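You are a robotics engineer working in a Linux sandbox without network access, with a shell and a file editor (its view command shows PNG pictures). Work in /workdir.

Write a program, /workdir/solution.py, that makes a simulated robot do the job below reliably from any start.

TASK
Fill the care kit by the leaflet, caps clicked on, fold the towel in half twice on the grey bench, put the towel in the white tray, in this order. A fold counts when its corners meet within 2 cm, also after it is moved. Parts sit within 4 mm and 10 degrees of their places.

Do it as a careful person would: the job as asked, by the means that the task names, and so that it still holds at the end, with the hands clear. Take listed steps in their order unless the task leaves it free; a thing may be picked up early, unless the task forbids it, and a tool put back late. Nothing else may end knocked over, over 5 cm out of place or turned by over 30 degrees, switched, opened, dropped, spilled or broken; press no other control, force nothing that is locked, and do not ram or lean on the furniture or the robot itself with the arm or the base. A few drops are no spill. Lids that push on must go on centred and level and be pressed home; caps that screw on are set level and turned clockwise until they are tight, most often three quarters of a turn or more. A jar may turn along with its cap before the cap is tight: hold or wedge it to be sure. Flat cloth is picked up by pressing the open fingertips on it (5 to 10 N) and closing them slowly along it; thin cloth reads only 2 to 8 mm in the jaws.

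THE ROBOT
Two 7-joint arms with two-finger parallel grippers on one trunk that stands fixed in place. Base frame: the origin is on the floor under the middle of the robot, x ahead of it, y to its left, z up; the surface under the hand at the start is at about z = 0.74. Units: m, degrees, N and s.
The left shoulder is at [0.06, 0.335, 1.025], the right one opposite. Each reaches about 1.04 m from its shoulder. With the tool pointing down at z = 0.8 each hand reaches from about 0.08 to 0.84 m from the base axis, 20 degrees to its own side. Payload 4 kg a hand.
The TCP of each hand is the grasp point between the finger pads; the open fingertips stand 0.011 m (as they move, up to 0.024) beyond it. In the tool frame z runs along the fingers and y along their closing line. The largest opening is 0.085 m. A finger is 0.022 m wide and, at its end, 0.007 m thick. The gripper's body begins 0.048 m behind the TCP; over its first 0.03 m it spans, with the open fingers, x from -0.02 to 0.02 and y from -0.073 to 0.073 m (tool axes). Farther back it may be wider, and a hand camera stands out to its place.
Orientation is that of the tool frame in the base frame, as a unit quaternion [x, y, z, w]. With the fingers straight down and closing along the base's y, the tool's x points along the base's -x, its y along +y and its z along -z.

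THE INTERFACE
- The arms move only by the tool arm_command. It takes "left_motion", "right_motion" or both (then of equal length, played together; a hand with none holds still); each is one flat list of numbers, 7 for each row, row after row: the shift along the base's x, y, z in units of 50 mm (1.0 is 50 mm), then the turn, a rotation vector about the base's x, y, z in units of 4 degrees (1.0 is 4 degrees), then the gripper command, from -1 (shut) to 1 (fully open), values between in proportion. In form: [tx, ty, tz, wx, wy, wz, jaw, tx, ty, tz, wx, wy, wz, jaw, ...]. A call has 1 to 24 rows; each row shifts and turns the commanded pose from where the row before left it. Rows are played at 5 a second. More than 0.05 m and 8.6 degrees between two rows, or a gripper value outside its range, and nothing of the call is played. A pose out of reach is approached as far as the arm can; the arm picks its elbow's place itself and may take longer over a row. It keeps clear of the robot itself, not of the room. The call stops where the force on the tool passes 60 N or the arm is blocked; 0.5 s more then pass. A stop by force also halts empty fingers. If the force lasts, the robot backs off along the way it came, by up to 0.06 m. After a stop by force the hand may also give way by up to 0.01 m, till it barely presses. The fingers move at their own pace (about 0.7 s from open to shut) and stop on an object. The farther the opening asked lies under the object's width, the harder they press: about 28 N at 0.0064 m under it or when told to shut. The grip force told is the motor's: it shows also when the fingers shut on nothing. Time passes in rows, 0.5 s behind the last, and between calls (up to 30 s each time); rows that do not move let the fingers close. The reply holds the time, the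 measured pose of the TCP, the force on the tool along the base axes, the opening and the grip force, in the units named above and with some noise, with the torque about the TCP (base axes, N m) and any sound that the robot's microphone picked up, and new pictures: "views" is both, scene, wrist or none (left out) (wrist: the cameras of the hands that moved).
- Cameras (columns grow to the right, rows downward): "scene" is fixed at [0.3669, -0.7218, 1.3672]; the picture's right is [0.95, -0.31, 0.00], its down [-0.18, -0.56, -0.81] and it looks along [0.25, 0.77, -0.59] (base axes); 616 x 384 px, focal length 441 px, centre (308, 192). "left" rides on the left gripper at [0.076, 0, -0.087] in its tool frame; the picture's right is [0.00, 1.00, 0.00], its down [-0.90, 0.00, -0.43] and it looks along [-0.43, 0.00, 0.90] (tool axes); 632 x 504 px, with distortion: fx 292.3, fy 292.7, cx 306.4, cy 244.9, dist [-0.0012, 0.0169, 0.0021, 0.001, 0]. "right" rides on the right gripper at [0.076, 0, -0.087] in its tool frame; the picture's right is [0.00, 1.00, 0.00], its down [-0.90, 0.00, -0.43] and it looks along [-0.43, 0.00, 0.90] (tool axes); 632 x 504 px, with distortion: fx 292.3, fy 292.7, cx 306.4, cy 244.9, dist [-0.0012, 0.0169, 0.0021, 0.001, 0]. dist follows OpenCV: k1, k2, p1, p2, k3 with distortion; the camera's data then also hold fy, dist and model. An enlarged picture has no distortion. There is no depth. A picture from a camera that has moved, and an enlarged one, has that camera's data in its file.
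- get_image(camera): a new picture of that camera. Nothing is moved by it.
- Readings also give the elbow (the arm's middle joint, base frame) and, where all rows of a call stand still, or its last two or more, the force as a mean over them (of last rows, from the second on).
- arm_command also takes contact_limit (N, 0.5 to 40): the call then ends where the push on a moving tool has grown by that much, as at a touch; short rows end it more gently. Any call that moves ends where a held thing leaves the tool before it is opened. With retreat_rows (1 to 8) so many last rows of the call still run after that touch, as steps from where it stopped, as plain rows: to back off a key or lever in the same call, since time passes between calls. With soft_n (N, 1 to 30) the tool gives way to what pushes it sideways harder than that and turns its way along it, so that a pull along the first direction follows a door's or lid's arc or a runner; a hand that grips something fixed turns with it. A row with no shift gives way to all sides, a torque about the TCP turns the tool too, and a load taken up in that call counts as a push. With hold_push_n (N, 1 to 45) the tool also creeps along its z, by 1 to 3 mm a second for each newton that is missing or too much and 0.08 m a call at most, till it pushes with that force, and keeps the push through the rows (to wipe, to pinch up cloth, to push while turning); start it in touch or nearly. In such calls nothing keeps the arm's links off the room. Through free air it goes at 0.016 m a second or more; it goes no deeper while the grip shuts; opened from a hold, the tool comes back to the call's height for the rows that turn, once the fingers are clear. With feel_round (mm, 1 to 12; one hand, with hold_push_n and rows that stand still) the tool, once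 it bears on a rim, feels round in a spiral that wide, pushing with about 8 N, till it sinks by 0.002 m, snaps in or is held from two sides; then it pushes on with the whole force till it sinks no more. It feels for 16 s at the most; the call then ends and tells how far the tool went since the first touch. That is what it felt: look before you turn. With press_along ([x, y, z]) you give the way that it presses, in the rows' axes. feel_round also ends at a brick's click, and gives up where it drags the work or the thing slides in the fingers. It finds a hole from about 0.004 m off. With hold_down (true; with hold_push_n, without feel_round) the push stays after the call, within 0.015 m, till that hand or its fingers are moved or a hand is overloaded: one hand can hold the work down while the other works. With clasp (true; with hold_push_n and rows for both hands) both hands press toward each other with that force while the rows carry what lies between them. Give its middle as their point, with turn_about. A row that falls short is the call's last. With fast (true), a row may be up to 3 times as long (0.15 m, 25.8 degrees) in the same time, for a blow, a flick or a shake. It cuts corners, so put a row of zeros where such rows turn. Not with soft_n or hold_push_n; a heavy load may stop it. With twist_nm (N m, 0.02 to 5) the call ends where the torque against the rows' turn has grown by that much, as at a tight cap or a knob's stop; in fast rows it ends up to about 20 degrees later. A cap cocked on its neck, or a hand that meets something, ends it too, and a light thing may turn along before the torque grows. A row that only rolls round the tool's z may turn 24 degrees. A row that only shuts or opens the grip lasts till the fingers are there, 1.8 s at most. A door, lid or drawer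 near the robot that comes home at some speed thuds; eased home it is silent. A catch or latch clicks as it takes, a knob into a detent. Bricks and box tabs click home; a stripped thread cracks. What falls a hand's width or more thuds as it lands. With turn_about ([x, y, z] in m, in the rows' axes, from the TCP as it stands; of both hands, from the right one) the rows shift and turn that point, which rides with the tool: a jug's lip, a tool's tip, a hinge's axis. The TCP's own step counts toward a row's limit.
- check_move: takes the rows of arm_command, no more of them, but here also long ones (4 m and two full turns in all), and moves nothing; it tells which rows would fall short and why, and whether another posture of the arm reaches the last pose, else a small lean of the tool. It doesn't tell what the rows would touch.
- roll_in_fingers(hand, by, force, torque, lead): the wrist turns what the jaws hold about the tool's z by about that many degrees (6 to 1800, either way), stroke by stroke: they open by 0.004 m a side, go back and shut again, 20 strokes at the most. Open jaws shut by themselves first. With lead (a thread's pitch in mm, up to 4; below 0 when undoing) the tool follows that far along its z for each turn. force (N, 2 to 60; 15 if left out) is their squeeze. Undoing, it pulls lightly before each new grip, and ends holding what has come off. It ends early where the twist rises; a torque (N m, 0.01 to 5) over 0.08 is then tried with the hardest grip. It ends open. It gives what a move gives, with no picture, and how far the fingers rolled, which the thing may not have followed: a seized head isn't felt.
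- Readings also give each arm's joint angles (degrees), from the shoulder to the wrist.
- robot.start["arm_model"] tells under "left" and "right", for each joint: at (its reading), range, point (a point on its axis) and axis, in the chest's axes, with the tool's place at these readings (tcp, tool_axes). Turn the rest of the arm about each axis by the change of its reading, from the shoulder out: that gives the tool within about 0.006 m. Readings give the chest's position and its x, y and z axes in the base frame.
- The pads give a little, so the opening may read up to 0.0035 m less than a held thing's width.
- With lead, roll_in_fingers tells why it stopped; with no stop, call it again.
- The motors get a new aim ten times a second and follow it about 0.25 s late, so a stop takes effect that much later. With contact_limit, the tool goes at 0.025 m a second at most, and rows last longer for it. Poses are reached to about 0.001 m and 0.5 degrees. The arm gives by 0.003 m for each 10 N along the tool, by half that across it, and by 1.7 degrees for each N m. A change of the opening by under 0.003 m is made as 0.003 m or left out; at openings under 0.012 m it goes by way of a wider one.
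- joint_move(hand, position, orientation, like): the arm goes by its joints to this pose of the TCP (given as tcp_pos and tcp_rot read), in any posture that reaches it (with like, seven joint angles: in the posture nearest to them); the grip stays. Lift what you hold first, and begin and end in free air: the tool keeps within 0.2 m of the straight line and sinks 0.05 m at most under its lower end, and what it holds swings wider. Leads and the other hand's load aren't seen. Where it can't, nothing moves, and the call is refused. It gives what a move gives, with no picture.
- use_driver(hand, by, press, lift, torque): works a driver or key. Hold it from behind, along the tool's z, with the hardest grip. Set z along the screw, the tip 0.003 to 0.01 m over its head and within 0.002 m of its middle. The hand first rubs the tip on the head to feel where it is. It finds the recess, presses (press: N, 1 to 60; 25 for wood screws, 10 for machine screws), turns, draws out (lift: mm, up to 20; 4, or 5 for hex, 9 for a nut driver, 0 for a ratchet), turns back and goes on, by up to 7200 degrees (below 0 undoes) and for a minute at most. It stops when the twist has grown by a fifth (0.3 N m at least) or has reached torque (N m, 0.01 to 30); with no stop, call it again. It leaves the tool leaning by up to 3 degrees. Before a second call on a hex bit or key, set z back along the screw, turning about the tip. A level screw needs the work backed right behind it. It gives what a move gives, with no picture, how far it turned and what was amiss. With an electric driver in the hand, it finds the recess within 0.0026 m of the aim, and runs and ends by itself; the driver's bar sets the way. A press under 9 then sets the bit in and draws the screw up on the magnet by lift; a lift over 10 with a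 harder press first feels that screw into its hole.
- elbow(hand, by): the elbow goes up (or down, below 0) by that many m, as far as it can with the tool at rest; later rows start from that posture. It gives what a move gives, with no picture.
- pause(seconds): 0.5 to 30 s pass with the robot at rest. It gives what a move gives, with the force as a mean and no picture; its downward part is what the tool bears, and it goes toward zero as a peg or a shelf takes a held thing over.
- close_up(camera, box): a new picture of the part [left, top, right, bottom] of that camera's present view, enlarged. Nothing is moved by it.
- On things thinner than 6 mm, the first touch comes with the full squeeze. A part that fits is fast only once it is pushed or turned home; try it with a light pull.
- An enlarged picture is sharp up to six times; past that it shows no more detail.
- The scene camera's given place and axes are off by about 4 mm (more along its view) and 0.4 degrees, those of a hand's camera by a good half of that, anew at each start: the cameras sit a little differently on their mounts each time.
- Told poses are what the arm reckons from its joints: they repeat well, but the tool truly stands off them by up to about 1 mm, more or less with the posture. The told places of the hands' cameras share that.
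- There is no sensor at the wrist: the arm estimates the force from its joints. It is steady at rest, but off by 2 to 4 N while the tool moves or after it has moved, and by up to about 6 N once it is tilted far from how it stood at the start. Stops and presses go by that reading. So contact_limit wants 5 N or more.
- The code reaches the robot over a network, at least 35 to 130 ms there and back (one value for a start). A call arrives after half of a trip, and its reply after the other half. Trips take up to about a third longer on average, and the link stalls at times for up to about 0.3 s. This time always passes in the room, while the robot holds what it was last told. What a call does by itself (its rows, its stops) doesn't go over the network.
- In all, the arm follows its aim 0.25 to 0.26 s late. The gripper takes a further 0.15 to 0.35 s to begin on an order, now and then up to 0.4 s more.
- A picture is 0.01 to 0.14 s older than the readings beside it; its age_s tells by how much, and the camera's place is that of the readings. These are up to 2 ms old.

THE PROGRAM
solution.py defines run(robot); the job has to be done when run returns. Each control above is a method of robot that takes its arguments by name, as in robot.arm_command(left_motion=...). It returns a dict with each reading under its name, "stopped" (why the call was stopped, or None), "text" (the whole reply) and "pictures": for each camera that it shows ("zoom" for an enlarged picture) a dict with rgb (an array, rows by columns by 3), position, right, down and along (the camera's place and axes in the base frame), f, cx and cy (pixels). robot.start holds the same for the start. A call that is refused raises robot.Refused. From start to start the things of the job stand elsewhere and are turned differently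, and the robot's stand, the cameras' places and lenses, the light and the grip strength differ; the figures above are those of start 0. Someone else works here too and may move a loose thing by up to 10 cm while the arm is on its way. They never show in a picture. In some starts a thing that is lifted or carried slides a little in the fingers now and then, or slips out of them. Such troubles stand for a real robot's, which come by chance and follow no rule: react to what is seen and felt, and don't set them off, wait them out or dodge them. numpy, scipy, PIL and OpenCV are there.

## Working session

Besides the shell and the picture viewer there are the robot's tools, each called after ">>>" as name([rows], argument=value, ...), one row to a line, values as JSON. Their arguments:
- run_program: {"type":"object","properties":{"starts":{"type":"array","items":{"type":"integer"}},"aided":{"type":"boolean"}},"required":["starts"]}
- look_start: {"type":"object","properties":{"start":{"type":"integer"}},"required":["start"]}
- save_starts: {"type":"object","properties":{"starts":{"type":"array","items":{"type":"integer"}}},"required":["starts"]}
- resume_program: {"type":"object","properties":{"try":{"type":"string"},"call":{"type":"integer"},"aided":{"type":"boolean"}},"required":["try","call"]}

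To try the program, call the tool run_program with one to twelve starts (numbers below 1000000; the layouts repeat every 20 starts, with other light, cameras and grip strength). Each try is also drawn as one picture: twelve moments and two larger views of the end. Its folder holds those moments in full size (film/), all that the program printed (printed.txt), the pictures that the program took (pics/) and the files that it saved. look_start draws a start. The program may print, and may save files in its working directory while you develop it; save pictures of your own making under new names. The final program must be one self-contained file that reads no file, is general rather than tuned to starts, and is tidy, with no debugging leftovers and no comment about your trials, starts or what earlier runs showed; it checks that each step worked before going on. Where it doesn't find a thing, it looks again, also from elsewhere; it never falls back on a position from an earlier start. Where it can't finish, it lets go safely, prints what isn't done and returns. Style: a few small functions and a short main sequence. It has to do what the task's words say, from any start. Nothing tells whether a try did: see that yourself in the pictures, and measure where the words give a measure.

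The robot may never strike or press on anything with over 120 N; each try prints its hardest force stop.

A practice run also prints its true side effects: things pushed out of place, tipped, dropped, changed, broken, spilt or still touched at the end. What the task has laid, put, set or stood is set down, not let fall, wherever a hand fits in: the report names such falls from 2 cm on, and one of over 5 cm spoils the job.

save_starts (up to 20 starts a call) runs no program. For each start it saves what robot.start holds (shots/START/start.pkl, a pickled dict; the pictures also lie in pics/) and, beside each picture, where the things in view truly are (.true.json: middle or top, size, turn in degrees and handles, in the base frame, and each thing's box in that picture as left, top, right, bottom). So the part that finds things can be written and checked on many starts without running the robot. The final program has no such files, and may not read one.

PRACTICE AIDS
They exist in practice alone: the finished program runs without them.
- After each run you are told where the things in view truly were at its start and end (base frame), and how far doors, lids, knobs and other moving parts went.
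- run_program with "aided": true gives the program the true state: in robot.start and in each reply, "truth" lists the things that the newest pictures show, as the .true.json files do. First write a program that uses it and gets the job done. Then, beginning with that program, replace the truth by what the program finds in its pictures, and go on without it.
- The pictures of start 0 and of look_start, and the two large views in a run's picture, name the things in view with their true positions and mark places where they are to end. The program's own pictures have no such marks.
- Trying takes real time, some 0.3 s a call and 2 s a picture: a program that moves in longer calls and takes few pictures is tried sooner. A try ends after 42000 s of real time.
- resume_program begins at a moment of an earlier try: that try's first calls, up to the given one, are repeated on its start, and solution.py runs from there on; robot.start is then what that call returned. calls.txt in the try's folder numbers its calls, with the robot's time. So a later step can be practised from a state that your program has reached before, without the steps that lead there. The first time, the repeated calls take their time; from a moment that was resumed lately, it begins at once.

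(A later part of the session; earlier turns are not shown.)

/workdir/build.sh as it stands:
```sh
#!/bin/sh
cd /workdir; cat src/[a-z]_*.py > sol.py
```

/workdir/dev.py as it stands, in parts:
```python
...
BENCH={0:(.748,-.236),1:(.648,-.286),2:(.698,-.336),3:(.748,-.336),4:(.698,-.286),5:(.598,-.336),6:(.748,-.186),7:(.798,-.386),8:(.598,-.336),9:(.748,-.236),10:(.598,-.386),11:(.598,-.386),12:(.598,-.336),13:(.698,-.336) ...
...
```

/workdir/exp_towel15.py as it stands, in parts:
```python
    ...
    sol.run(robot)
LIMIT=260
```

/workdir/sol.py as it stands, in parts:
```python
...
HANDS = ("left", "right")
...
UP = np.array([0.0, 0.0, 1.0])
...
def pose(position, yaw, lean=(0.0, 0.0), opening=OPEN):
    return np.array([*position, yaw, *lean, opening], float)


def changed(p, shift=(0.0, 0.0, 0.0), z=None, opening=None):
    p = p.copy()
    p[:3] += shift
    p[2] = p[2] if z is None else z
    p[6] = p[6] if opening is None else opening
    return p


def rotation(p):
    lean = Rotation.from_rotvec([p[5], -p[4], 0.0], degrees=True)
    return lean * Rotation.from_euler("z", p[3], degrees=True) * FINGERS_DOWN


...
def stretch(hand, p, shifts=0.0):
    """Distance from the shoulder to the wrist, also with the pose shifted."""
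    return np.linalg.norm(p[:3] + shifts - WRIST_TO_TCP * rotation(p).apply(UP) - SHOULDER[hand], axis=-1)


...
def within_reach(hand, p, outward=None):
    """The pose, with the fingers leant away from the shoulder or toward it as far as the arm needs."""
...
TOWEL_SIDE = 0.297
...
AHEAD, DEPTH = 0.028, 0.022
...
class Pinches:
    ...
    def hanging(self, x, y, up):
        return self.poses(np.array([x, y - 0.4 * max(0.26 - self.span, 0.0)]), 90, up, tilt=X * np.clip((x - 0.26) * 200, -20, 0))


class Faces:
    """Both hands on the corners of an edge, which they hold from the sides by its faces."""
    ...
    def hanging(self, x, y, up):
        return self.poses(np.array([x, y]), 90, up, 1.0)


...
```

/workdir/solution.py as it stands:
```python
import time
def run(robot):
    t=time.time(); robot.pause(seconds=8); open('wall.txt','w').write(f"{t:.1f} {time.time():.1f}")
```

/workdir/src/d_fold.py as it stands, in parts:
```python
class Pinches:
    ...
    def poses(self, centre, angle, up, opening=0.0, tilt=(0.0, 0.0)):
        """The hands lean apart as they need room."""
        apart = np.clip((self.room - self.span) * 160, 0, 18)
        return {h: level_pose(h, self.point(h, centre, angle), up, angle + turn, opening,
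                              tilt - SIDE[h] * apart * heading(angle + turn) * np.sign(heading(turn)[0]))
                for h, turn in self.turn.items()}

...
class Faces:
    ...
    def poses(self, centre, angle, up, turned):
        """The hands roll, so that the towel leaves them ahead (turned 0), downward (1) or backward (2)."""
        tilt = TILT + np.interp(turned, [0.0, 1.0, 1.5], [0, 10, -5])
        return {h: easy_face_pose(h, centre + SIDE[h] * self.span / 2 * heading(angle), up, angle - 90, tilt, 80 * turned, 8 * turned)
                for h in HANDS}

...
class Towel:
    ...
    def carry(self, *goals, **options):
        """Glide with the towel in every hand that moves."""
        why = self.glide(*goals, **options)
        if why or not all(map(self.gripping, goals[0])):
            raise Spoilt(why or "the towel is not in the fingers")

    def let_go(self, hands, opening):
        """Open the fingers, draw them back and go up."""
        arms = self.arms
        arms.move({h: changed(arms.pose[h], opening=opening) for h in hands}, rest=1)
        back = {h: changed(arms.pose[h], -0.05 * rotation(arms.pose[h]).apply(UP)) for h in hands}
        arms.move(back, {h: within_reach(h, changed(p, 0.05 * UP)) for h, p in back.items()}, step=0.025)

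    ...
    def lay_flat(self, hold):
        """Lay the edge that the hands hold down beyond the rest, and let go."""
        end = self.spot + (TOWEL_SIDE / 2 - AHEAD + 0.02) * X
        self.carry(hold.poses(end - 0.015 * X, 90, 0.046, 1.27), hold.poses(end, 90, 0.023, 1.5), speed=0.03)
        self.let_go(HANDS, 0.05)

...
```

```bash
cd /workdir && python3 - <<'E'
s=open('src/d_fold.py').read()
s=s.replace('''        end = self.spot + (TOWEL_SIDE / 2 - AHEAD + 0.02) * X
        self.carry(hold.poses(end - 0.015 * X, 90, 0.046, 1.27), hold.poses(end, 90, 0.023, 1.5), speed=0.03)
''','''        self.carry(hold.poses(self.spot + (TOWEL_SIDE / 2 - AHEAD + 0.005) * X, 90, 0.027, 1.35))
''')
open('src/d_fold.py','w').write(s)
E
sed -i 's/^LIMIT=260/LIMIT=205/' exp_towel15.py; ./build.sh; NOKIT=1 timeout 500 python3 smoke_towel.py exp_towel15 0 6 7 18 2>&1 | cut -c1-150; cp exp_towel15.py solution.py
```

```text
0 129 276 {('drawn', 'left'): (0.727, 0.727)} GAPS {'rightgrip': 0.037, 'offered': 0.014, 'right off': 0.016} LOW {'look area 0.0471l': -0.004, 'look 
6 130 277 {('drawn', 'left'): (0.722, 0.733)} GAPS {'rightgrip': 0.037, 'offered': 0.014, 'right off': 0.016} LOW {'look area 0.0471l': -0.004, 'look 
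7 130 279 {('drawn', 'left'): (0.724, 0.724)} GAPS {'rightgrip': 0.037, 'offered': 0.014, 'right off': 0.016} LOW {'look area 0.0471l': -0.004, 'look 
18 130 280 {} GAPS {'rightgrip': 0.037, 'offered': 0.014, 'right off': 0.016} LOW {'look area 0.0471l': -0.004, 'look area 0.0471r': -0.004, 'pressedl
```

```bash
cd /workdir && python3 - <<'E'
from sol import *
import dev
for n in (0,6,7,18):
    bx,by=dev.BENCH[n]; front,left=bx-0.396,by+0.6425
    spot=np.array([np.clip(0.36,front+0.035,front+0.085)+TOWEL_SIDE/2,left-0.17]); hold=Faces()
    a=hold.hanging(spot[0]-TOWEL_SIDE/2+hold.length-0.015,spot[1],0.055)
    for t in (1.0,1.1,1.2,1.35):
        b=hold.poses(spot+(TOWEL_SIDE/2-AHEAD+0.005)*X,90,0.027,t)
        print(n,t,[(round(float(stretch(h,a[h])),3),a[h][3:6].round().tolist(),round(float(stretch(h,b[h])),3),b[h][3:6].round().tolist()) for h in HANDS])
E
```

```text
0 1.0 [(0.688, [260.0, -8.0, -55.0], 0.709, [260.0, -8.0, -55.0]), (0.647, [100.0, -8.0, 55.0], 0.669, [100.0, -8.0, 55.0])]
0 1.1 [(0.688, [260.0, -8.0, -55.0], 0.707, [268.0, -9.0, -52.0]), (0.647, [100.0, -8.0, 55.0], 0.675, [92.0, -9.0, 52.0])]
0 1.2 [(0.688, [260.0, -8.0, -55.0], 0.706, [276.0, -10.0, -49.0]), (0.647, [100.0, -8.0, 55.0], 0.682, [84.0, -10.0, 49.0])]
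0 1.35 [(0.688, [260.0, -8.0, -55.0], 0.706, [288.0, -11.0, -44.0]), (0.647, [100.0, -8.0, 55.0], 0.693, [72.0, -11.0, 44.0])]
6 1.0 [(0.711, [260.0, -8.0, -55.0], 0.714, [260.0, -4.0, -55.0]), (0.663, [100.0, -8.0, 55.0], 0.684, [100.0, -8.0, 55.0])]
6 1.1 [(0.711, [260.0, -8.0, -55.0], 0.711, [268.0, -5.0, -52.0]), (0.663, [100.0, -8.0, 55.0], 0.69, [92.0, -9.0, 52.0])]
6 1.2 [(0.711, [260.0, -8.0, -55.0], 0.714, [276.0, -7.0, -49.0]), (0.663, [100.0, -8.0, 55.0], 0.698, [84.0, -10.0, 49.0])]
6 1.35 [(0.711, [260.0, -8.0, -55.0], 0.711, [288.0, -8.0, -44.0]), (0.663, [100.0, -8.0, 55.0], 0.711, [72.0, -11.0, 44.0])]
7 1.0 [(0.687, [260.0, -8.0, -55.0], 0.709, [260.0, -8.0, -55.0]), (0.673, [100.0, -8.0, 55.0], 0.695, [100.0, -8.0, 55.0])]
7 1.1 [(0.687, [260.0, -8.0, -55.0], 0.71, [268.0, -9.0, -52.0]), (0.673, [100.0, -8.0, 55.0], 0.699, [92.0, -9.0, 52.0])]
7 1.2 [(0.687, [260.0, -8.0, -55.0], 0.712, [276.0, -10.0, -49.0]), (0.673, [100.0, -8.0, 55.0], 0.703, [84.0, -10.0, 49.0])]
7 1.35 [(0.687, [260.0, -8.0, -55.0], 0.711, [288.0, -10.0, -44.0]), (0.673, [100.0, -8.0, 55.0], 0.711, [72.0, -11.0, 44.0])]
18 1.0 [(0.668, [260.0, -8.0, -55.0], 0.687, [260.0, -8.0, -55.0]), (0.616, [100.0, -8.0, 55.0], 0.637, [100.0, -8.0, 55.0])]
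18 1.1 [(0.668, [260.0, -8.0, -55.0], 0.685, [268.0, -9.0, -52.0]), (0.616, [100.0, -8.0, 55.0], 0.644, [92.0, -9.0, 52.0])]
18 1.2 [(0.668, [260.0, -8.0, -55.0], 0.683, [276.0, -10.0, -49.0]), (0.616, [100.0, -8.0, 55.0], 0.652, [84.0, -10.0, 49.0])]
18 1.35 [(0.668, [260.0, -8.0, -55.0], 0.68, [288.0, -11.0, -44.0]), (0.616, [100.0, -8.0, 55.0], 0.665, [72.0, -11.0, 44.0])]
```

```bash
cd /workdir && python3 - <<'E'
s=open('src/d_fold.py').read()
s=s.replace('''        back = {h: changed(arms.pose[h], -0.05 * rotation(arms.pose[h]).apply(UP)) for h in hands}
''','''        back = {h: within_reach(h, changed(arms.pose[h], -0.05 * rotation(arms.pose[h]).apply(UP))) for h in hands}
''')
open('src/d_fold.py','w').write(s)
E
./build.sh; NOKIT=1 timeout 500 python3 smoke_towel.py exp_towel15 0 6 7 2>&1 | cut -c1-150; cp exp_towel15.py solution.py
```

```text
0 129 276 {} GAPS {'rightgrip': 0.037, 'offered': 0.014, 'right off': 0.016} LOW {'look area 0.0471l': -0.004, 'look area 0.0471r': -0.004, 'pressedl'
6 130 277 {} GAPS {'rightgrip': 0.037, 'offered': 0.014, 'right off': 0.016} LOW {'look area 0.0471l': -0.004, 'look area 0.0471r': -0.004, 'pressedl'
7 130 279 {} GAPS {'rightgrip': 0.037, 'offered': 0.014, 'right off': 0.016} LOW {'look area 0.0471l': -0.004, 'look area 0.0471r': -0.004, 'pressedl'
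```

>>> run_program(starts=[200,201,202,203,204,205,206,207,208,210,212,218], aided=true)

```text
start 200: the program ran to its end; ended at 303 s after 132 calls; force stops 0; side effects: none; picture: runs/056_start200/film.png
truly, at the start (base frame, m): white tray middle [0.571, -0.221, 0.751], turned 165.0 degrees; lens mist bottle middle [0.512, -0.21, 0.781], turned 165.0 degrees; black dust blower middle [0.622, -0.237, 0.79], turned 165.0 degrees; anti-fog dropper middle [0.643, -0.18, 0.774], turned 165.0 degrees; seal grease pot middle [0.585, -0.165, 0.761], turned 165.0 degrees; purple lens brush middle [0.527, -0.15, 0.773], turned 165.0 degrees; yellow swab tube middle [0.563, -0.223, 0.775], turned 165.0 degrees; blue mist cap middle [0.664, -0.128, 0.756], turned 165.0 degrees; green dropper cap middle [0.534, -0.094, 0.754], turned 165.0 degrees; orange grease lid middle [0.618, -0.116, 0.749], turned 165.0 degrees; purple brush cap middle [0.573, -0.104, 0.757], turned 165.0 degrees; towel middle [0.605, 0.154, 0.766], its own corners [[0.695, 0.095, 0.742], [0.683, 0.203, 0.741], [0.529, 0.182, 0.741], [0.552, 0.093, 0.741]], 29% lying open; grey bench top [0.748, -0.236, 0.74], turned 90.0 degrees; white tray top [0.585, -0.168, 0.744], turned 165.0 degrees
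truly, at the end (base frame, m): white tray middle [0.571, -0.221, 0.751], turned 165.0 degrees; lens mist bottle middle [0.512, -0.21, 0.781], turned 165.0 degrees; black dust blower middle [0.622, -0.237, 0.79], turned 165.0 degrees; anti-fog dropper middle [0.643, -0.18, 0.774], turned 165.0 degrees; seal grease pot middle [0.585, -0.165, 0.761], turned 165.0 degrees; purple lens brush middle [0.527, -0.15, 0.773], turned 165.0 degrees; yellow swab tube middle [0.563, -0.223, 0.775], turned 165.0 degrees; blue mist cap middle [0.664, -0.128, 0.756], turned 165.0 degrees; green dropper cap middle [0.534, -0.094, 0.754], turned 165.0 degrees; orange grease lid middle [0.618, -0.116, 0.749], turned 165.0 degrees; purple brush cap middle [0.573, -0.104, 0.757], turned 165.0 degrees; towel middle [0.561, 0.213, 0.745], its own corners [[0.475, 0.041, 0.747], [0.437, 0.289, 0.741], [0.565, 0.386, 0.746], [0.571, 0.091, 0.742]], 58% lying open; grey bench top [0.748, -0.236, 0.74], turned 90.0 degrees; white tray top [0.585, -0.168, 0.744], turned 165.0 degrees

start 201: the program ran to its end; ended at 364 s after 153 calls; force stops 0; side effects: none; picture: runs/056_start201/film.png
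truly, at the start (base frame, m): white tray middle [0.536, -0.372, 0.751], turned 1.0 degrees; lens mist bottle middle [0.596, -0.367, 0.781], turned 1.0 degrees; black dust blower middle [0.482, -0.37, 0.79], turned 1.0 degrees; anti-fog dropper middle [0.477, -0.43, 0.774], turned 1.0 degrees; seal grease pot middle [0.537, -0.43, 0.761], turned 1.0 degrees; purple lens brush middle [0.597, -0.429, 0.773], turned 1.0 degrees; yellow swab tube middle [0.543, -0.368, 0.775], turned 1.0 degrees; blue mist cap middle [0.471, -0.486, 0.756], turned 1.0 degrees; green dropper cap middle [0.605, -0.485, 0.754], turned 1.0 degrees; orange grease lid middle [0.518, -0.486, 0.749], turned 1.0 degrees; purple brush cap middle [0.565, -0.486, 0.757], turned 1.0 degrees; towel middle [0.494, 0.056, 0.768], its own corners [[0.596, 0.022, 0.742], [0.56, 0.118, 0.741], [0.413, 0.06, 0.742], [0.461, -0.016, 0.741]], 29% lying open; grey bench top [0.648, -0.286, 0.74], turned 90.0 degrees; white tray top [0.537, -0.427, 0.744], turned 1.0 degrees; teal t-shirt middle [0.658, -0.806, 0.772], its own corners (two of the hem, then the upper outer ends) [[0.643, -0.72, 0.742], [0.661, -0.797, 0.741], [0.559, -0.854, 0.741], [0.732, -0.749, 0.741]], the middle of its top edge [0.63, -0.896, 0.742], 21% lying open; care kit leaflet middle [0.772, -0.202, 0.873], turned -91.0 degrees
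truly, at the end (base frame, m): white tray middle [0.536, -0.372, 0.751], turned 1.0 degrees; lens mist bottle middle [0.596, -0.367, 0.781], turned 1.0 degrees; black dust blower middle [0.482, -0.37, 0.79], turned 1.0 degrees; anti-fog dropper middle [0.477, -0.43, 0.774], turned 1.0 degrees; seal grease pot middle [0.537, -0.43, 0.761], turned 1.0 degrees; purple lens brush middle [0.597, -0.429, 0.773], turned 1.0 degrees; yellow swab tube middle [0.543, -0.368, 0.775], turned 1.0 degrees; blue mist cap middle [0.471, -0.486, 0.756], turned 1.0 degrees; green dropper cap middle [0.605, -0.485, 0.754], turned 1.0 degrees; orange grease lid middle [0.518, -0.486, 0.749], turned 1.0 degrees; purple brush cap middle [0.565, -0.486, 0.757], turned 1.0 degrees; towel middle [0.522, 0.177, 0.757], its own corners [[0.444, 0.201, 0.741], [0.472, 0.166, 0.778], [0.457, 0.161, 0.775], [0.465, 0.211, 0.741]], 20% lying open; grey bench top [0.648, -0.286, 0.74], turned 90.0 degrees; white tray top [0.537, -0.427, 0.744], turned 1.0 degrees; care kit leaflet middle [0.772, -0.202, 0.873], turned -91.0 degrees

start 202: the program ran to its end; ended at 352 s after 152 calls; force stops 0; side effects: none; picture: runs/056_start202/film.png
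truly, at the start (base frame, m): white tray middle [0.555, -0.325, 0.751], turned 172.0 degrees; lens mist bottle middle [0.495, -0.321, 0.781], turned 172.0 degrees; black dust blower middle [0.608, -0.335, 0.79], turned 172.0 degrees; anti-fog dropper middle [0.622, -0.276, 0.774], turned 172.0 degrees; seal grease pot middle [0.563, -0.268, 0.761], turned 172.0 degrees; purple lens brush middle [0.503, -0.26, 0.773], turned 172.0 degrees; yellow swab tube middle [0.547, -0.328, 0.775], turned 172.0 degrees; blue mist cap middle [0.635, -0.221, 0.756], turned 172.0 degrees; green dropper cap middle [0.503, -0.203, 0.754], turned 172.0 degrees; orange grease lid middle [0.589, -0.215, 0.749], turned 172.0 degrees; purple brush cap middle [0.542, -0.209, 0.757], turned 172.0 degrees; towel middle [0.534, 0.06, 0.769], its own corners [[0.62, -0.006, 0.744], [0.615, 0.103, 0.741], [0.46, 0.092, 0.742], [0.479, 0.002, 0.741]], 28% lying open; grey bench top [0.698, -0.336, 0.74], turned 90.0 degrees; white tray top [0.562, -0.271, 0.744], turned 172.0 degrees; care kit leaflet middle [0.823, -0.236, 0.873], turned -90.0 degrees
truly, at the end (base frame, m): white tray middle [0.555, -0.325, 0.751], turned 172.0 degrees; lens mist bottle middle [0.495, -0.321, 0.781], turned 172.0 degrees; black dust blower middle [0.608, -0.335, 0.79], turned 172.0 degrees; anti-fog dropper middle [0.622, -0.276, 0.774], turned 172.0 degrees; seal grease pot middle [0.563, -0.268, 0.761], turned 172.0 degrees; purple lens brush middle [0.503, -0.26, 0.773], turned 172.0 degrees; yellow swab tube middle [0.547, -0.328, 0.775], turned 172.0 degrees; blue mist cap middle [0.635, -0.221, 0.756], turned 172.0 degrees; green dropper cap middle [0.503, -0.203, 0.754], turned 172.0 degrees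; orange grease lid middle [0.589, -0.215, 0.749], turned 172.0 degrees; purple brush cap middle [0.542, -0.209, 0.757], turned 172.0 degrees; towel middle [0.561, 0.132, 0.754], its own corners [[0.639, 0.098, 0.743], [0.628, 0.112, 0.743], [0.642, 0.099, 0.741], [0.629, 0.096, 0.758]], 22% lying open; grey bench top [0.698, -0.336, 0.74], turned 90.0 degrees; white tray top [0.562, -0.271, 0.744], turned 172.0 degrees; care kit leaflet middle [0.823, -0.236, 0.873], turned -90.0 degrees

start 203: the program ran to its end; ended at 253 s after 105 calls; force stops 0; side effects: none; picture: runs/056_start203/film.png
truly, at the start (base frame, m): white tray middle [0.532, -0.418, 0.751], turned -14.0 degrees; lens mist bottle middle [0.591, -0.428, 0.781], turned -14.0 degrees; black dust blower middle [0.48, -0.403, 0.79], turned -14.0 degrees; anti-fog dropper middle [0.46, -0.46, 0.774], turned -14.0 degrees; seal grease pot middle [0.518, -0.474, 0.761], turned -14.0 degrees; purple lens brush middle [0.577, -0.489, 0.773], turned -14.0 degrees; yellow swab tube middle [0.54, -0.416, 0.775], turned -14.0 degrees; blue mist cap middle [0.441, -0.513, 0.756], turned -14.0 degrees; green dropper cap middle [0.571, -0.545, 0.754], turned -14.0 degrees; orange grease lid middle [0.487, -0.524, 0.749], turned -14.0 degrees; purple brush cap middle [0.532, -0.535, 0.757], turned -14.0 degrees; towel middle [0.608, 0.062, 0.767], its own corners [[0.701, 0.018, 0.741], [0.673, 0.116, 0.741], [0.528, 0.081, 0.741], [0.565, -0.004, 0.741]], 29% lying open; white tray top [0.519, -0.471, 0.744], turned -14.0 degrees; teal t-shirt middle [0.757, -0.856, 0.772], its own corners (two of the hem, then the upper outer ends) [[0.743, -0.771, 0.742], [0.761, -0.848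, 0.741], [0.659, -0.904, 0.741], [0.831, -0.799, 0.741]], the middle of its top edge [0.729, -0.946, 0.742], 21% lying open
truly, at the end (base frame, m): white tray middle [0.532, -0.418, 0.751], turned -14.0 degrees; lens mist bottle middle [0.591, -0.428, 0.781], turned -14.0 degrees; black dust blower middle [0.48, -0.403, 0.79], turned -14.0 degrees; anti-fog dropper middle [0.46, -0.46, 0.774], turned -14.0 degrees; seal grease pot middle [0.518, -0.474, 0.761], turned -14.0 degrees; purple lens brush middle [0.577, -0.489, 0.773], turned -14.0 degrees; yellow swab tube middle [0.54, -0.416, 0.775], turned -14.0 degrees; blue mist cap middle [0.441, -0.513, 0.756], turned -14.0 degrees; green dropper cap middle [0.571, -0.545, 0.754], turned -14.0 degrees; orange grease lid middle [0.487, -0.524, 0.749], turned -14.0 degrees; purple brush cap middle [0.532, -0.535, 0.757], turned -14.0 degrees; towel middle [0.548, 0.089, 0.746], its own corners [[0.403, -0.03, 0.749], [0.405, 0.169, 0.741], [0.609, 0.116, 0.762], [0.678, -0.004, 0.741]], 65% lying open; grey bench top [0.748, -0.336, 0.74], turned 90.0 degrees; white tray top [0.519, -0.471, 0.744], turned -14.0 degrees; care kit leaflet middle [0.871, -0.231, 0.873], turned -77.0 degrees

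start 204: the program ran to its end; ended at 344 s after 149 calls; force stops 0; side effects: none; picture: runs/056_start204/film.png
truly, at the start (base frame, m): white tray middle [0.471, -0.333, 0.751], turned -21.0 degrees; lens mist bottle middle [0.529, -0.351, 0.781], turned -21.0 degrees; black dust blower middle [0.421, -0.312, 0.79], turned -21.0 degrees; anti-fog dropper middle [0.394, -0.365, 0.774], turned -21.0 degrees; seal grease pot middle [0.45, -0.387, 0.761], turned -21.0 degrees; purple lens brush middle [0.506, -0.409, 0.773], turned -21.0 degrees; yellow swab tube middle [0.479, -0.332, 0.775], turned -21.0 degrees; blue mist cap middle [0.369, -0.415, 0.756], turned -21.0 degrees; green dropper cap middle [0.494, -0.464, 0.754], turned -21.0 degrees; orange grease lid middle [0.412, -0.432, 0.749], turned -21.0 degrees; purple brush cap middle [0.456, -0.449, 0.757], turned -21.0 degrees; towel middle [0.496, 0.055, 0.766], its own corners [[0.594, 0.018, 0.742], [0.575, 0.106, 0.741], [0.416, 0.062, 0.742], [0.464, -0.017, 0.741]], 29% lying open; grey bench top [0.698, -0.286, 0.74], turned 90.0 degrees; white tray top [0.451, -0.384, 0.744], turned -21.0 degrees
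truly, at the end (base frame, m): white tray middle [0.471, -0.333, 0.751], turned -21.0 degrees; lens mist bottle middle [0.529, -0.351, 0.781], turned -21.0 degrees; black dust blower middle [0.421, -0.312, 0.79], turned -21.0 degrees; anti-fog dropper middle [0.394, -0.365, 0.774], turned -21.0 degrees; seal grease pot middle [0.45, -0.387, 0.761], turned -21.0 degrees; purple lens brush middle [0.506, -0.409, 0.773], turned -21.0 degrees; yellow swab tube middle [0.479, -0.332, 0.775], turned -21.0 degrees; blue mist cap middle [0.369, -0.415, 0.756], turned -21.0 degrees; green dropper cap middle [0.494, -0.464, 0.754], turned -21.0 degrees; orange grease lid middle [0.412, -0.432, 0.749], turned -21.0 degrees; purple brush cap middle [0.456, -0.449, 0.757], turned -21.0 degrees; towel middle [0.56, 0.179, 0.753], its own corners [[0.637, 0.15, 0.749], [0.653, 0.154, 0.746], [0.67, 0.166, 0.741], [0.628, 0.145, 0.752]], 26% lying open; grey bench top [0.698, -0.286, 0.74], turned 90.0 degrees; white tray top [0.451, -0.384, 0.744], turned -21.0 degrees; care kit leaflet middle [0.824, -0.148, 0.873], turned -85.0 degrees

start 205: the program ran to its end; ended at 355 s after 150 calls; force stops 0; side effects: none; picture: runs/056_start205/film.png
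truly, at the start (base frame, m): white tray middle [0.418, -0.404, 0.751], turned 83.0 degrees; lens mist bottle middle [0.421, -0.344, 0.781], turned 83.0 degrees; black dust blower middle [0.41, -0.458, 0.79], turned 83.0 degrees; anti-fog dropper middle [0.469, -0.471, 0.774], turned 83.0 degrees; seal grease pot middle [0.476, -0.411, 0.761], turned 83.0 degrees; purple lens brush middle [0.483, -0.352, 0.773], turned 83.0 degrees; yellow swab tube middle [0.415, -0.397, 0.775], turned 83.0 degrees; blue mist cap middle [0.524, -0.483, 0.756], turned 83.0 degrees; green dropper cap middle [0.54, -0.35, 0.754], turned 83.0 degrees; orange grease lid middle [0.529, -0.437, 0.749], turned 83.0 degrees; purple brush cap middle [0.535, -0.39, 0.757], turned 83.0 degrees; towel middle [0.478, 0.033, 0.767], its own corners [[0.577, -0.004, 0.742], [0.542, 0.095, 0.741], [0.397, 0.036, 0.742], [0.442, -0.038, 0.741]], 28% lying open; grey bench top [0.598, -0.336, 0.74], turned 90.0 degrees; white tray top [0.473, -0.411, 0.744], turned 83.0 degrees; care kit leaflet middle [0.724, -0.221, 0.873], turned -96.0 degrees
truly, at the end (base frame, m): white tray middle [0.418, -0.404, 0.751], turned 83.0 degrees; lens mist bottle middle [0.421, -0.344, 0.781], turned 83.0 degrees; black dust blower middle [0.41, -0.458, 0.79], turned 83.0 degrees; anti-fog dropper middle [0.469, -0.471, 0.774], turned 83.0 degrees; seal grease pot middle [0.476, -0.411, 0.761], turned 83.0 degrees; purple lens brush middle [0.483, -0.352, 0.773], turned 83.0 degrees; yellow swab tube middle [0.415, -0.397, 0.775], turned 83.0 degrees; blue mist cap middle [0.524, -0.483, 0.756], turned 83.0 degrees; green dropper cap middle [0.54, -0.35, 0.754], turned 83.0 degrees; orange grease lid middle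 [0.529, -0.437, 0.749], turned 83.0 degrees; purple brush cap middle [0.535, -0.39, 0.757], turned 83.0 degrees; towel middle [0.479, 0.128, 0.757], its own corners [[0.469, 0.214, 0.765], [0.567, 0.116, 0.743], [0.576, 0.124, 0.741], [0.459, 0.204, 0.759]], 22% lying open; grey bench top [0.598, -0.336, 0.74], turned 90.0 degrees; white tray top [0.473, -0.411, 0.744], turned 83.0 degrees; care kit leaflet middle [0.724, -0.221, 0.873], turned -96.0 degrees

start 206: the program ran to its end; ended at 278 s after 121 calls; force stops 0; side effects: none; picture: runs/056_start206/film.png
truly, at the start (base frame, m): white tray middle [0.565, -0.218, 0.751], turned -14.0 degrees; lens mist bottle middle [0.624, -0.229, 0.781], turned -14.0 degrees; black dust blower middle [0.513, -0.203, 0.79], turned -14.0 degrees; anti-fog dropper middle [0.493, -0.259, 0.774], turned -14.0 degrees; seal grease pot middle [0.551, -0.274, 0.761], turned -14.0 degrees; purple lens brush middle [0.609, -0.289, 0.773], turned -14.0 degrees; yellow swab tube middle [0.573, -0.216, 0.775], turned -14.0 degrees; blue mist cap middle [0.473, -0.312, 0.756], turned -14.0 degrees; green dropper cap middle [0.603, -0.345, 0.754], turned -14.0 degrees; orange grease lid middle [0.519, -0.324, 0.749], turned -14.0 degrees; purple brush cap middle [0.564, -0.335, 0.757], turned -14.0 degrees; towel middle [0.511, 0.222, 0.769], its own corners [[0.609, 0.171, 0.744], [0.582, 0.27, 0.741], [0.433, 0.236, 0.742], [0.469, 0.169, 0.741]], 29% lying open; grey bench top [0.748, -0.186, 0.74], turned 90.0 degrees; white tray top [0.552, -0.271, 0.744], turned -14.0 degrees; care kit leaflet middle [0.868, -0.064, 0.873], turned -91.0 degrees
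truly, at the end (base frame, m): white tray middle [0.565, -0.218, 0.751], turned -14.0 degrees; lens mist bottle middle [0.624, -0.229, 0.781], turned -14.0 degrees; black dust blower middle [0.513, -0.203, 0.79], turned -14.0 degrees; anti-fog dropper middle [0.493, -0.259, 0.774], turned -14.0 degrees; seal grease pot middle [0.551, -0.274, 0.761], turned -14.0 degrees; purple lens brush middle [0.609, -0.289, 0.773], turned -14.0 degrees; yellow swab tube middle [0.573, -0.216, 0.775], turned -14.0 degrees; blue mist cap middle [0.473, -0.312, 0.756], turned -14.0 degrees; green dropper cap middle [0.603, -0.345, 0.754], turned -14.0 degrees; orange grease lid middle [0.519, -0.324, 0.749], turned -14.0 degrees; purple brush cap middle [0.564, -0.335, 0.757], turned -14.0 degrees; towel middle [0.483, 0.285, 0.746], its own corners [[0.418, 0.196, 0.746], [0.433, 0.199, 0.759], [0.378, 0.38, 0.741], [0.421, 0.192, 0.741]], 35% lying open; grey bench top [0.748, -0.186, 0.74], turned 90.0 degrees; white tray top [0.552, -0.271, 0.744], turned -14.0 degrees

start 207: the program ran to its end; ended at 244 s after 106 calls; force stops 0; side effects: none; picture: runs/056_start207/film.png
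truly, at the start (base frame, m): white tray middle [0.628, -0.425, 0.751], turned 75.0 degrees; lens mist bottle middle [0.639, -0.366, 0.781], turned 75.0 degrees; black dust blower middle [0.613, -0.477, 0.79], turned 75.0 degrees; anti-fog dropper middle [0.669, -0.497, 0.774], turned 75.0 degrees; seal grease pot middle [0.684, -0.439, 0.761], turned 75.0 degrees; purple lens brush middle [0.699, -0.381, 0.773], turned 75.0 degrees; yellow swab tube middle [0.626, -0.417, 0.775], turned 75.0 degrees; blue mist cap middle [0.722, -0.517, 0.756], turned 75.0 degrees; green dropper cap middle [0.756, -0.388, 0.754], turned 75.0 degrees; orange grease lid middle [0.734, -0.472, 0.749], turned 75.0 degrees; purple brush cap middle [0.746, -0.426, 0.757], turned 75.0 degrees; towel middle [0.546, 0.017, 0.77], its own corners [[0.637, -0.041, 0.745], [0.622, 0.064, 0.741], [0.468, 0.04, 0.742], [0.494, -0.046, 0.741]], 28% lying open; grey bench top [0.798, -0.386, 0.74], turned 90.0 degrees; white tray top [0.681, -0.439, 0.744], turned 75.0 degrees
truly, at the end (base frame, m): white tray middle [0.628, -0.425, 0.751], turned 75.0 degrees; lens mist bottle middle [0.639, -0.366, 0.781], turned 75.0 degrees; black dust blower middle [0.613, -0.477, 0.79], turned 75.0 degrees; anti-fog dropper middle [0.669, -0.497, 0.774], turned 75.0 degrees; seal grease pot middle [0.684, -0.439, 0.761], turned 75.0 degrees; purple lens brush middle [0.699, -0.381, 0.773], turned 75.0 degrees; yellow swab tube middle [0.626, -0.417, 0.775], turned 75.0 degrees; blue mist cap middle [0.722, -0.517, 0.756], turned 75.0 degrees; green dropper cap middle [0.756, -0.388, 0.754], turned 75.0 degrees; orange grease lid middle [0.734, -0.472, 0.749], turned 75.0 degrees; purple brush cap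 middle [0.746, -0.426, 0.757], turned 75.0 degrees; towel middle [0.61, 0.085, 0.743], its own corners [[0.481, 0.252, 0.741], [0.477, -0.035, 0.763], [0.69, -0.073, 0.741], [0.653, 0.216, 0.743]], 80% lying open; grey bench top [0.798, -0.386, 0.74], turned 90.0 degrees; white tray top [0.681, -0.439, 0.744], turned 75.0 degrees

start 208: the program ran to its end; ended at 348 s after 152 calls; force stops 0; side effects: none; picture: runs/056_start208/film.png
truly, at the start (base frame, m): white tray middle [0.346, -0.428, 0.751], turned -10.0 degrees; lens mist bottle middle [0.406, -0.434, 0.781], turned -10.0 degrees; black dust blower middle [0.293, -0.417, 0.79], turned -10.0 degrees; anti-fog dropper middle [0.277, -0.475, 0.774], turned -10.0 degrees; seal grease pot middle [0.336, -0.485, 0.761], turned -10.0 degrees; purple lens brush middle [0.395, -0.495, 0.773], turned -10.0 degrees; yellow swab tube middle [0.353, -0.425, 0.775], turned -10.0 degrees; blue mist cap middle [0.261, -0.529, 0.756], turned -10.0 degrees; green dropper cap middle [0.393, -0.552, 0.754], turned -10.0 degrees; orange grease lid middle [0.308, -0.537, 0.749], turned -10.0 degrees; purple brush cap middle [0.354, -0.545, 0.757], turned -10.0 degrees; towel middle [0.402, 0.022, 0.769], its own corners [[0.505, -0.005, 0.744], [0.477, 0.084, 0.741], [0.321, 0.021, 0.742], [0.375, -0.054, 0.741]], 29% lying open; grey bench top [0.598, -0.336, 0.74], turned 90.0 degrees; white tray top [0.336, -0.482, 0.744], turned -10.0 degrees; teal t-shirt middle [0.608, -0.856, 0.772], its own corners (two of the hem, then the upper outer ends) [[0.593, -0.77, 0.742], [0.612, -0.847, 0.741], [0.509, -0.904, 0.741], [0.682, -0.799, 0.741]], the middle of its top edge [0.58, -0.946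, 0.742], 21% lying open; care kit leaflet middle [0.722, -0.206, 0.873], turned -85.0 degrees
truly, at the end (base frame, m): white tray middle [0.346, -0.428, 0.751], turned -10.0 degrees; lens mist bottle middle [0.406, -0.434, 0.781], turned -10.0 degrees; black dust blower middle [0.293, -0.417, 0.79], turned -10.0 degrees; anti-fog dropper middle [0.277, -0.475, 0.774], turned -10.0 degrees; seal grease pot middle [0.336, -0.485, 0.761], turned -10.0 degrees; purple lens brush middle [0.395, -0.495, 0.773], turned -10.0 degrees; yellow swab tube middle [0.353, -0.425, 0.775], turned -10.0 degrees; blue mist cap middle [0.261, -0.529, 0.756], turned -10.0 degrees; green dropper cap middle [0.393, -0.552, 0.754], turned -10.0 degrees; orange grease lid middle [0.308, -0.537, 0.749], turned -10.0 degrees; purple brush cap middle [0.354, -0.545, 0.757], turned -10.0 degrees; towel middle [0.436, 0.031, 0.747], its own corners [[0.362, -0.049, 0.744], [0.367, -0.037, 0.743], [0.359, -0.032, 0.743], [0.336, 0.003, 0.742]], 31% lying open; grey bench top [0.598, -0.336, 0.74], turned 90.0 degrees; white tray top [0.336, -0.482, 0.744], turned -10.0 degrees; care kit leaflet middle [0.722, -0.206, 0.873], turned -85.0 degrees

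start 210: the program ran to its end; ended at 371 s after 154 calls; force stops 0; side effects: none; picture: runs/056_start210/film.png
truly, at the start (base frame, m): white tray middle [0.36, -0.478, 0.751], turned 17.0 degrees; lens mist bottle middle [0.416, -0.456, 0.781], turned 17.0 degrees; black dust blower middle [0.308, -0.492, 0.79], turned 17.0 degrees; anti-fog dropper middle [0.32, -0.551, 0.774], turned 17.0 degrees; seal grease pot middle [0.377, -0.533, 0.761], turned 17.0 degrees; purple lens brush middle [0.435, -0.516, 0.773], turned 17.0 degrees; yellow swab tube middle [0.366, -0.472, 0.775], turned 17.0 degrees; blue mist cap middle [0.33, -0.606, 0.756], turned 17.0 degrees; green dropper cap middle [0.459, -0.567, 0.754], turned 17.0 degrees; orange grease lid middle [0.375, -0.592, 0.749], turned 17.0 degrees; purple brush cap middle [0.42, -0.579, 0.757], turned 17.0 degrees; towel middle [0.396, -0.045, 0.769], its own corners [[0.502, -0.065, 0.744], [0.443, 0.029, 0.741], [0.315, -0.055, 0.741], [0.375, -0.122, 0.741]], 28% lying open; grey bench top [0.598, -0.386, 0.74], turned 90.0 degrees; white tray top [0.376, -0.53, 0.744], turned 17.0 degrees; care kit leaflet middle [0.721, -0.253, 0.873], turned -98.0 degrees
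truly, at the end (base frame, m): white tray middle [0.36, -0.478, 0.751], turned 17.0 degrees; lens mist bottle middle [0.416, -0.456, 0.781], turned 17.0 degrees; black dust blower middle [0.308, -0.492, 0.79], turned 17.0 degrees; anti-fog dropper middle [0.32, -0.551, 0.774], turned 17.0 degrees; seal grease pot middle [0.377, -0.533, 0.761], turned 17.0 degrees; purple lens brush middle [0.435, -0.516, 0.773], turned 17.0 degrees; yellow swab tube middle [0.366, -0.472, 0.775], turned 17.0 degrees; blue mist cap middle [0.33, -0.606, 0.756], turned 17.0 degrees; green dropper cap middle [0.459, -0.567, 0.754], turned 17.0 degrees; orange grease lid middle [0.375, -0.592, 0.749], turned 17.0 degrees; purple brush cap middle [0.42, -0.579, 0.757], turned 17.0 degrees; towel middle [0.481, 0.078, 0.752], its own corners [[0.564, 0.054, 0.743], [0.546, 0.063, 0.742], [0.563, 0.084, 0.741], [0.455, 0.072, 0.768]], 22% lying open; grey bench top [0.598, -0.386, 0.74], turned 90.0 degrees; white tray top [0.376, -0.53, 0.744], turned 17.0 degrees; care kit leaflet middle [0.721, -0.253, 0.873], turned -98.0 degrees

start 212: the program ran to its end; ended at 361 s after 151 calls; force stops 0; side effects: none; picture: runs/056_start212/film.png
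truly, at the start (base frame, m): white tray middle [0.419, -0.351, 0.751], turned -99.0 degrees; lens mist bottle middle [0.414, -0.411, 0.781], turned -99.0 degrees; black dust blower middle [0.43, -0.298, 0.79], turned -99.0 degrees; anti-fog dropper middle [0.371, -0.282, 0.774], turned -99.0 degrees; seal grease pot middle [0.362, -0.342, 0.761], turned -99.0 degrees; purple lens brush middle [0.352, -0.401, 0.773], turned -99.0 degrees; yellow swab tube middle [0.422, -0.358, 0.775], turned -99.0 degrees; blue mist cap middle [0.317, -0.268, 0.756], turned -99.0 degrees; green dropper cap middle [0.296, -0.4, 0.754], turned -99.0 degrees; orange grease lid middle [0.31, -0.314, 0.749], turned -99.0 degrees; purple brush cap middle [0.302, -0.361, 0.757], turned -99.0 degrees; towel middle [0.463, 0.112, 0.769], its own corners [[0.533, 0.032, 0.743], [0.544, 0.137, 0.741], [0.391, 0.149, 0.742], [0.4, 0.061, 0.741]], 28% lying open; grey bench top [0.598, -0.336, 0.74], turned 90.0 degrees; white tray top [0.365, -0.342, 0.744], turned -99.0 degrees; care kit leaflet middle [0.721, -0.206, 0.873], turned -85.0 degrees
truly, at the end (base frame, m): white tray middle [0.419, -0.351, 0.751], turned -99.0 degrees; lens mist bottle middle [0.414, -0.411, 0.781], turned -99.0 degrees; black dust blower middle [0.43, -0.298, 0.79], turned -99.0 degrees; anti-fog dropper middle [0.371, -0.282, 0.774], turned -99.0 degrees; seal grease pot middle [0.362, -0.342, 0.761], turned -99.0 degrees; purple lens brush middle [0.352, -0.401, 0.773], turned -99.0 degrees; yellow swab tube middle [0.422, -0.358, 0.775], turned -99.0 degrees; blue mist cap middle [0.317, -0.268, 0.756], turned -99.0 degrees; green dropper cap middle [0.296, -0.4, 0.754], turned -99.0 degrees; orange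 grease lid middle [0.31, -0.314, 0.749], turned -99.0 degrees; purple brush cap middle [0.302, -0.361, 0.757], turned -99.0 degrees; towel middle [0.438, 0.036, 0.749], its own corners [[0.364, -0.034, 0.756], [0.36, -0.027, 0.747], [0.365, -0.032, 0.748], [0.338, 0.053, 0.741]], 31% lying open; grey bench top [0.598, -0.336, 0.74], turned 90.0 degrees; white tray top [0.365, -0.342, 0.744], turned -99.0 degrees; care kit leaflet middle [0.721, -0.206, 0.873], turned -85.0 degrees

start 218: the program ran to its end; ended at 350 s after 150 calls; force stops 0; side effects: none; picture: runs/056_start218/film.png
truly, at the start (base frame, m): white tray middle [0.531, -0.253, 0.751], turned -8.0 degrees; lens mist bottle middle [0.591, -0.258, 0.781], turned -8.0 degrees; black dust blower middle [0.478, -0.243, 0.79], turned -8.0 degrees; anti-fog dropper middle [0.463, -0.301, 0.774], turned -8.0 degrees; seal grease pot middle [0.523, -0.31, 0.761], turned -8.0 degrees; purple lens brush middle [0.582, -0.319, 0.773], turned -8.0 degrees; yellow swab tube middle [0.539, -0.25, 0.775], turned -8.0 degrees; blue mist cap middle [0.449, -0.356, 0.756], turned -8.0 degrees; green dropper cap middle [0.582, -0.376, 0.754], turned -8.0 degrees; orange grease lid middle [0.495, -0.363, 0.749], turned -8.0 degrees; purple brush cap middle [0.542, -0.37, 0.757], turned -8.0 degrees; towel middle [0.437, 0.196, 0.77], its own corners [[0.532, 0.142, 0.745], [0.509, 0.238, 0.741], [0.358, 0.21, 0.742], [0.391, 0.128, 0.741]], 29% lying open; grey bench top [0.648, -0.186, 0.74], turned 90.0 degrees; white tray top [0.523, -0.307, 0.744], turned -8.0 degrees; care kit leaflet middle [0.773, -0.064, 0.873], turned -88.0 degrees
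truly, at the end (base frame, m): white tray middle [0.531, -0.253, 0.751], turned -8.0 degrees; lens mist bottle middle [0.591, -0.258, 0.781], turned -8.0 degrees; black dust blower middle [0.478, -0.243, 0.79], turned -8.0 degrees; anti-fog dropper middle [0.463, -0.301, 0.774], turned -8.0 degrees; seal grease pot middle [0.523, -0.31, 0.761], turned -8.0 degrees; purple lens brush middle [0.582, -0.319, 0.773], turned -8.0 degrees; yellow swab tube middle [0.539, -0.25, 0.775], turned -8.0 degrees; blue mist cap middle [0.449, -0.356, 0.756], turned -8.0 degrees; green dropper cap middle [0.582, -0.376, 0.754], turned -8.0 degrees; orange grease lid middle [0.495, -0.363, 0.749], turned -8.0 degrees; purple brush cap middle [0.542, -0.37, 0.757], turned -8.0 degrees; towel middle [0.491, 0.178, 0.752], its own corners [[0.418, 0.249, 0.754], [0.422, 0.233, 0.763], [0.427, 0.245, 0.76], [0.437, 0.246, 0.746]], 25% lying open; white tray top [0.523, -0.307, 0.744], turned -8.0 degrees; care kit leaflet middle [0.773, -0.064, 0.873], turned -88.0 degrees
```

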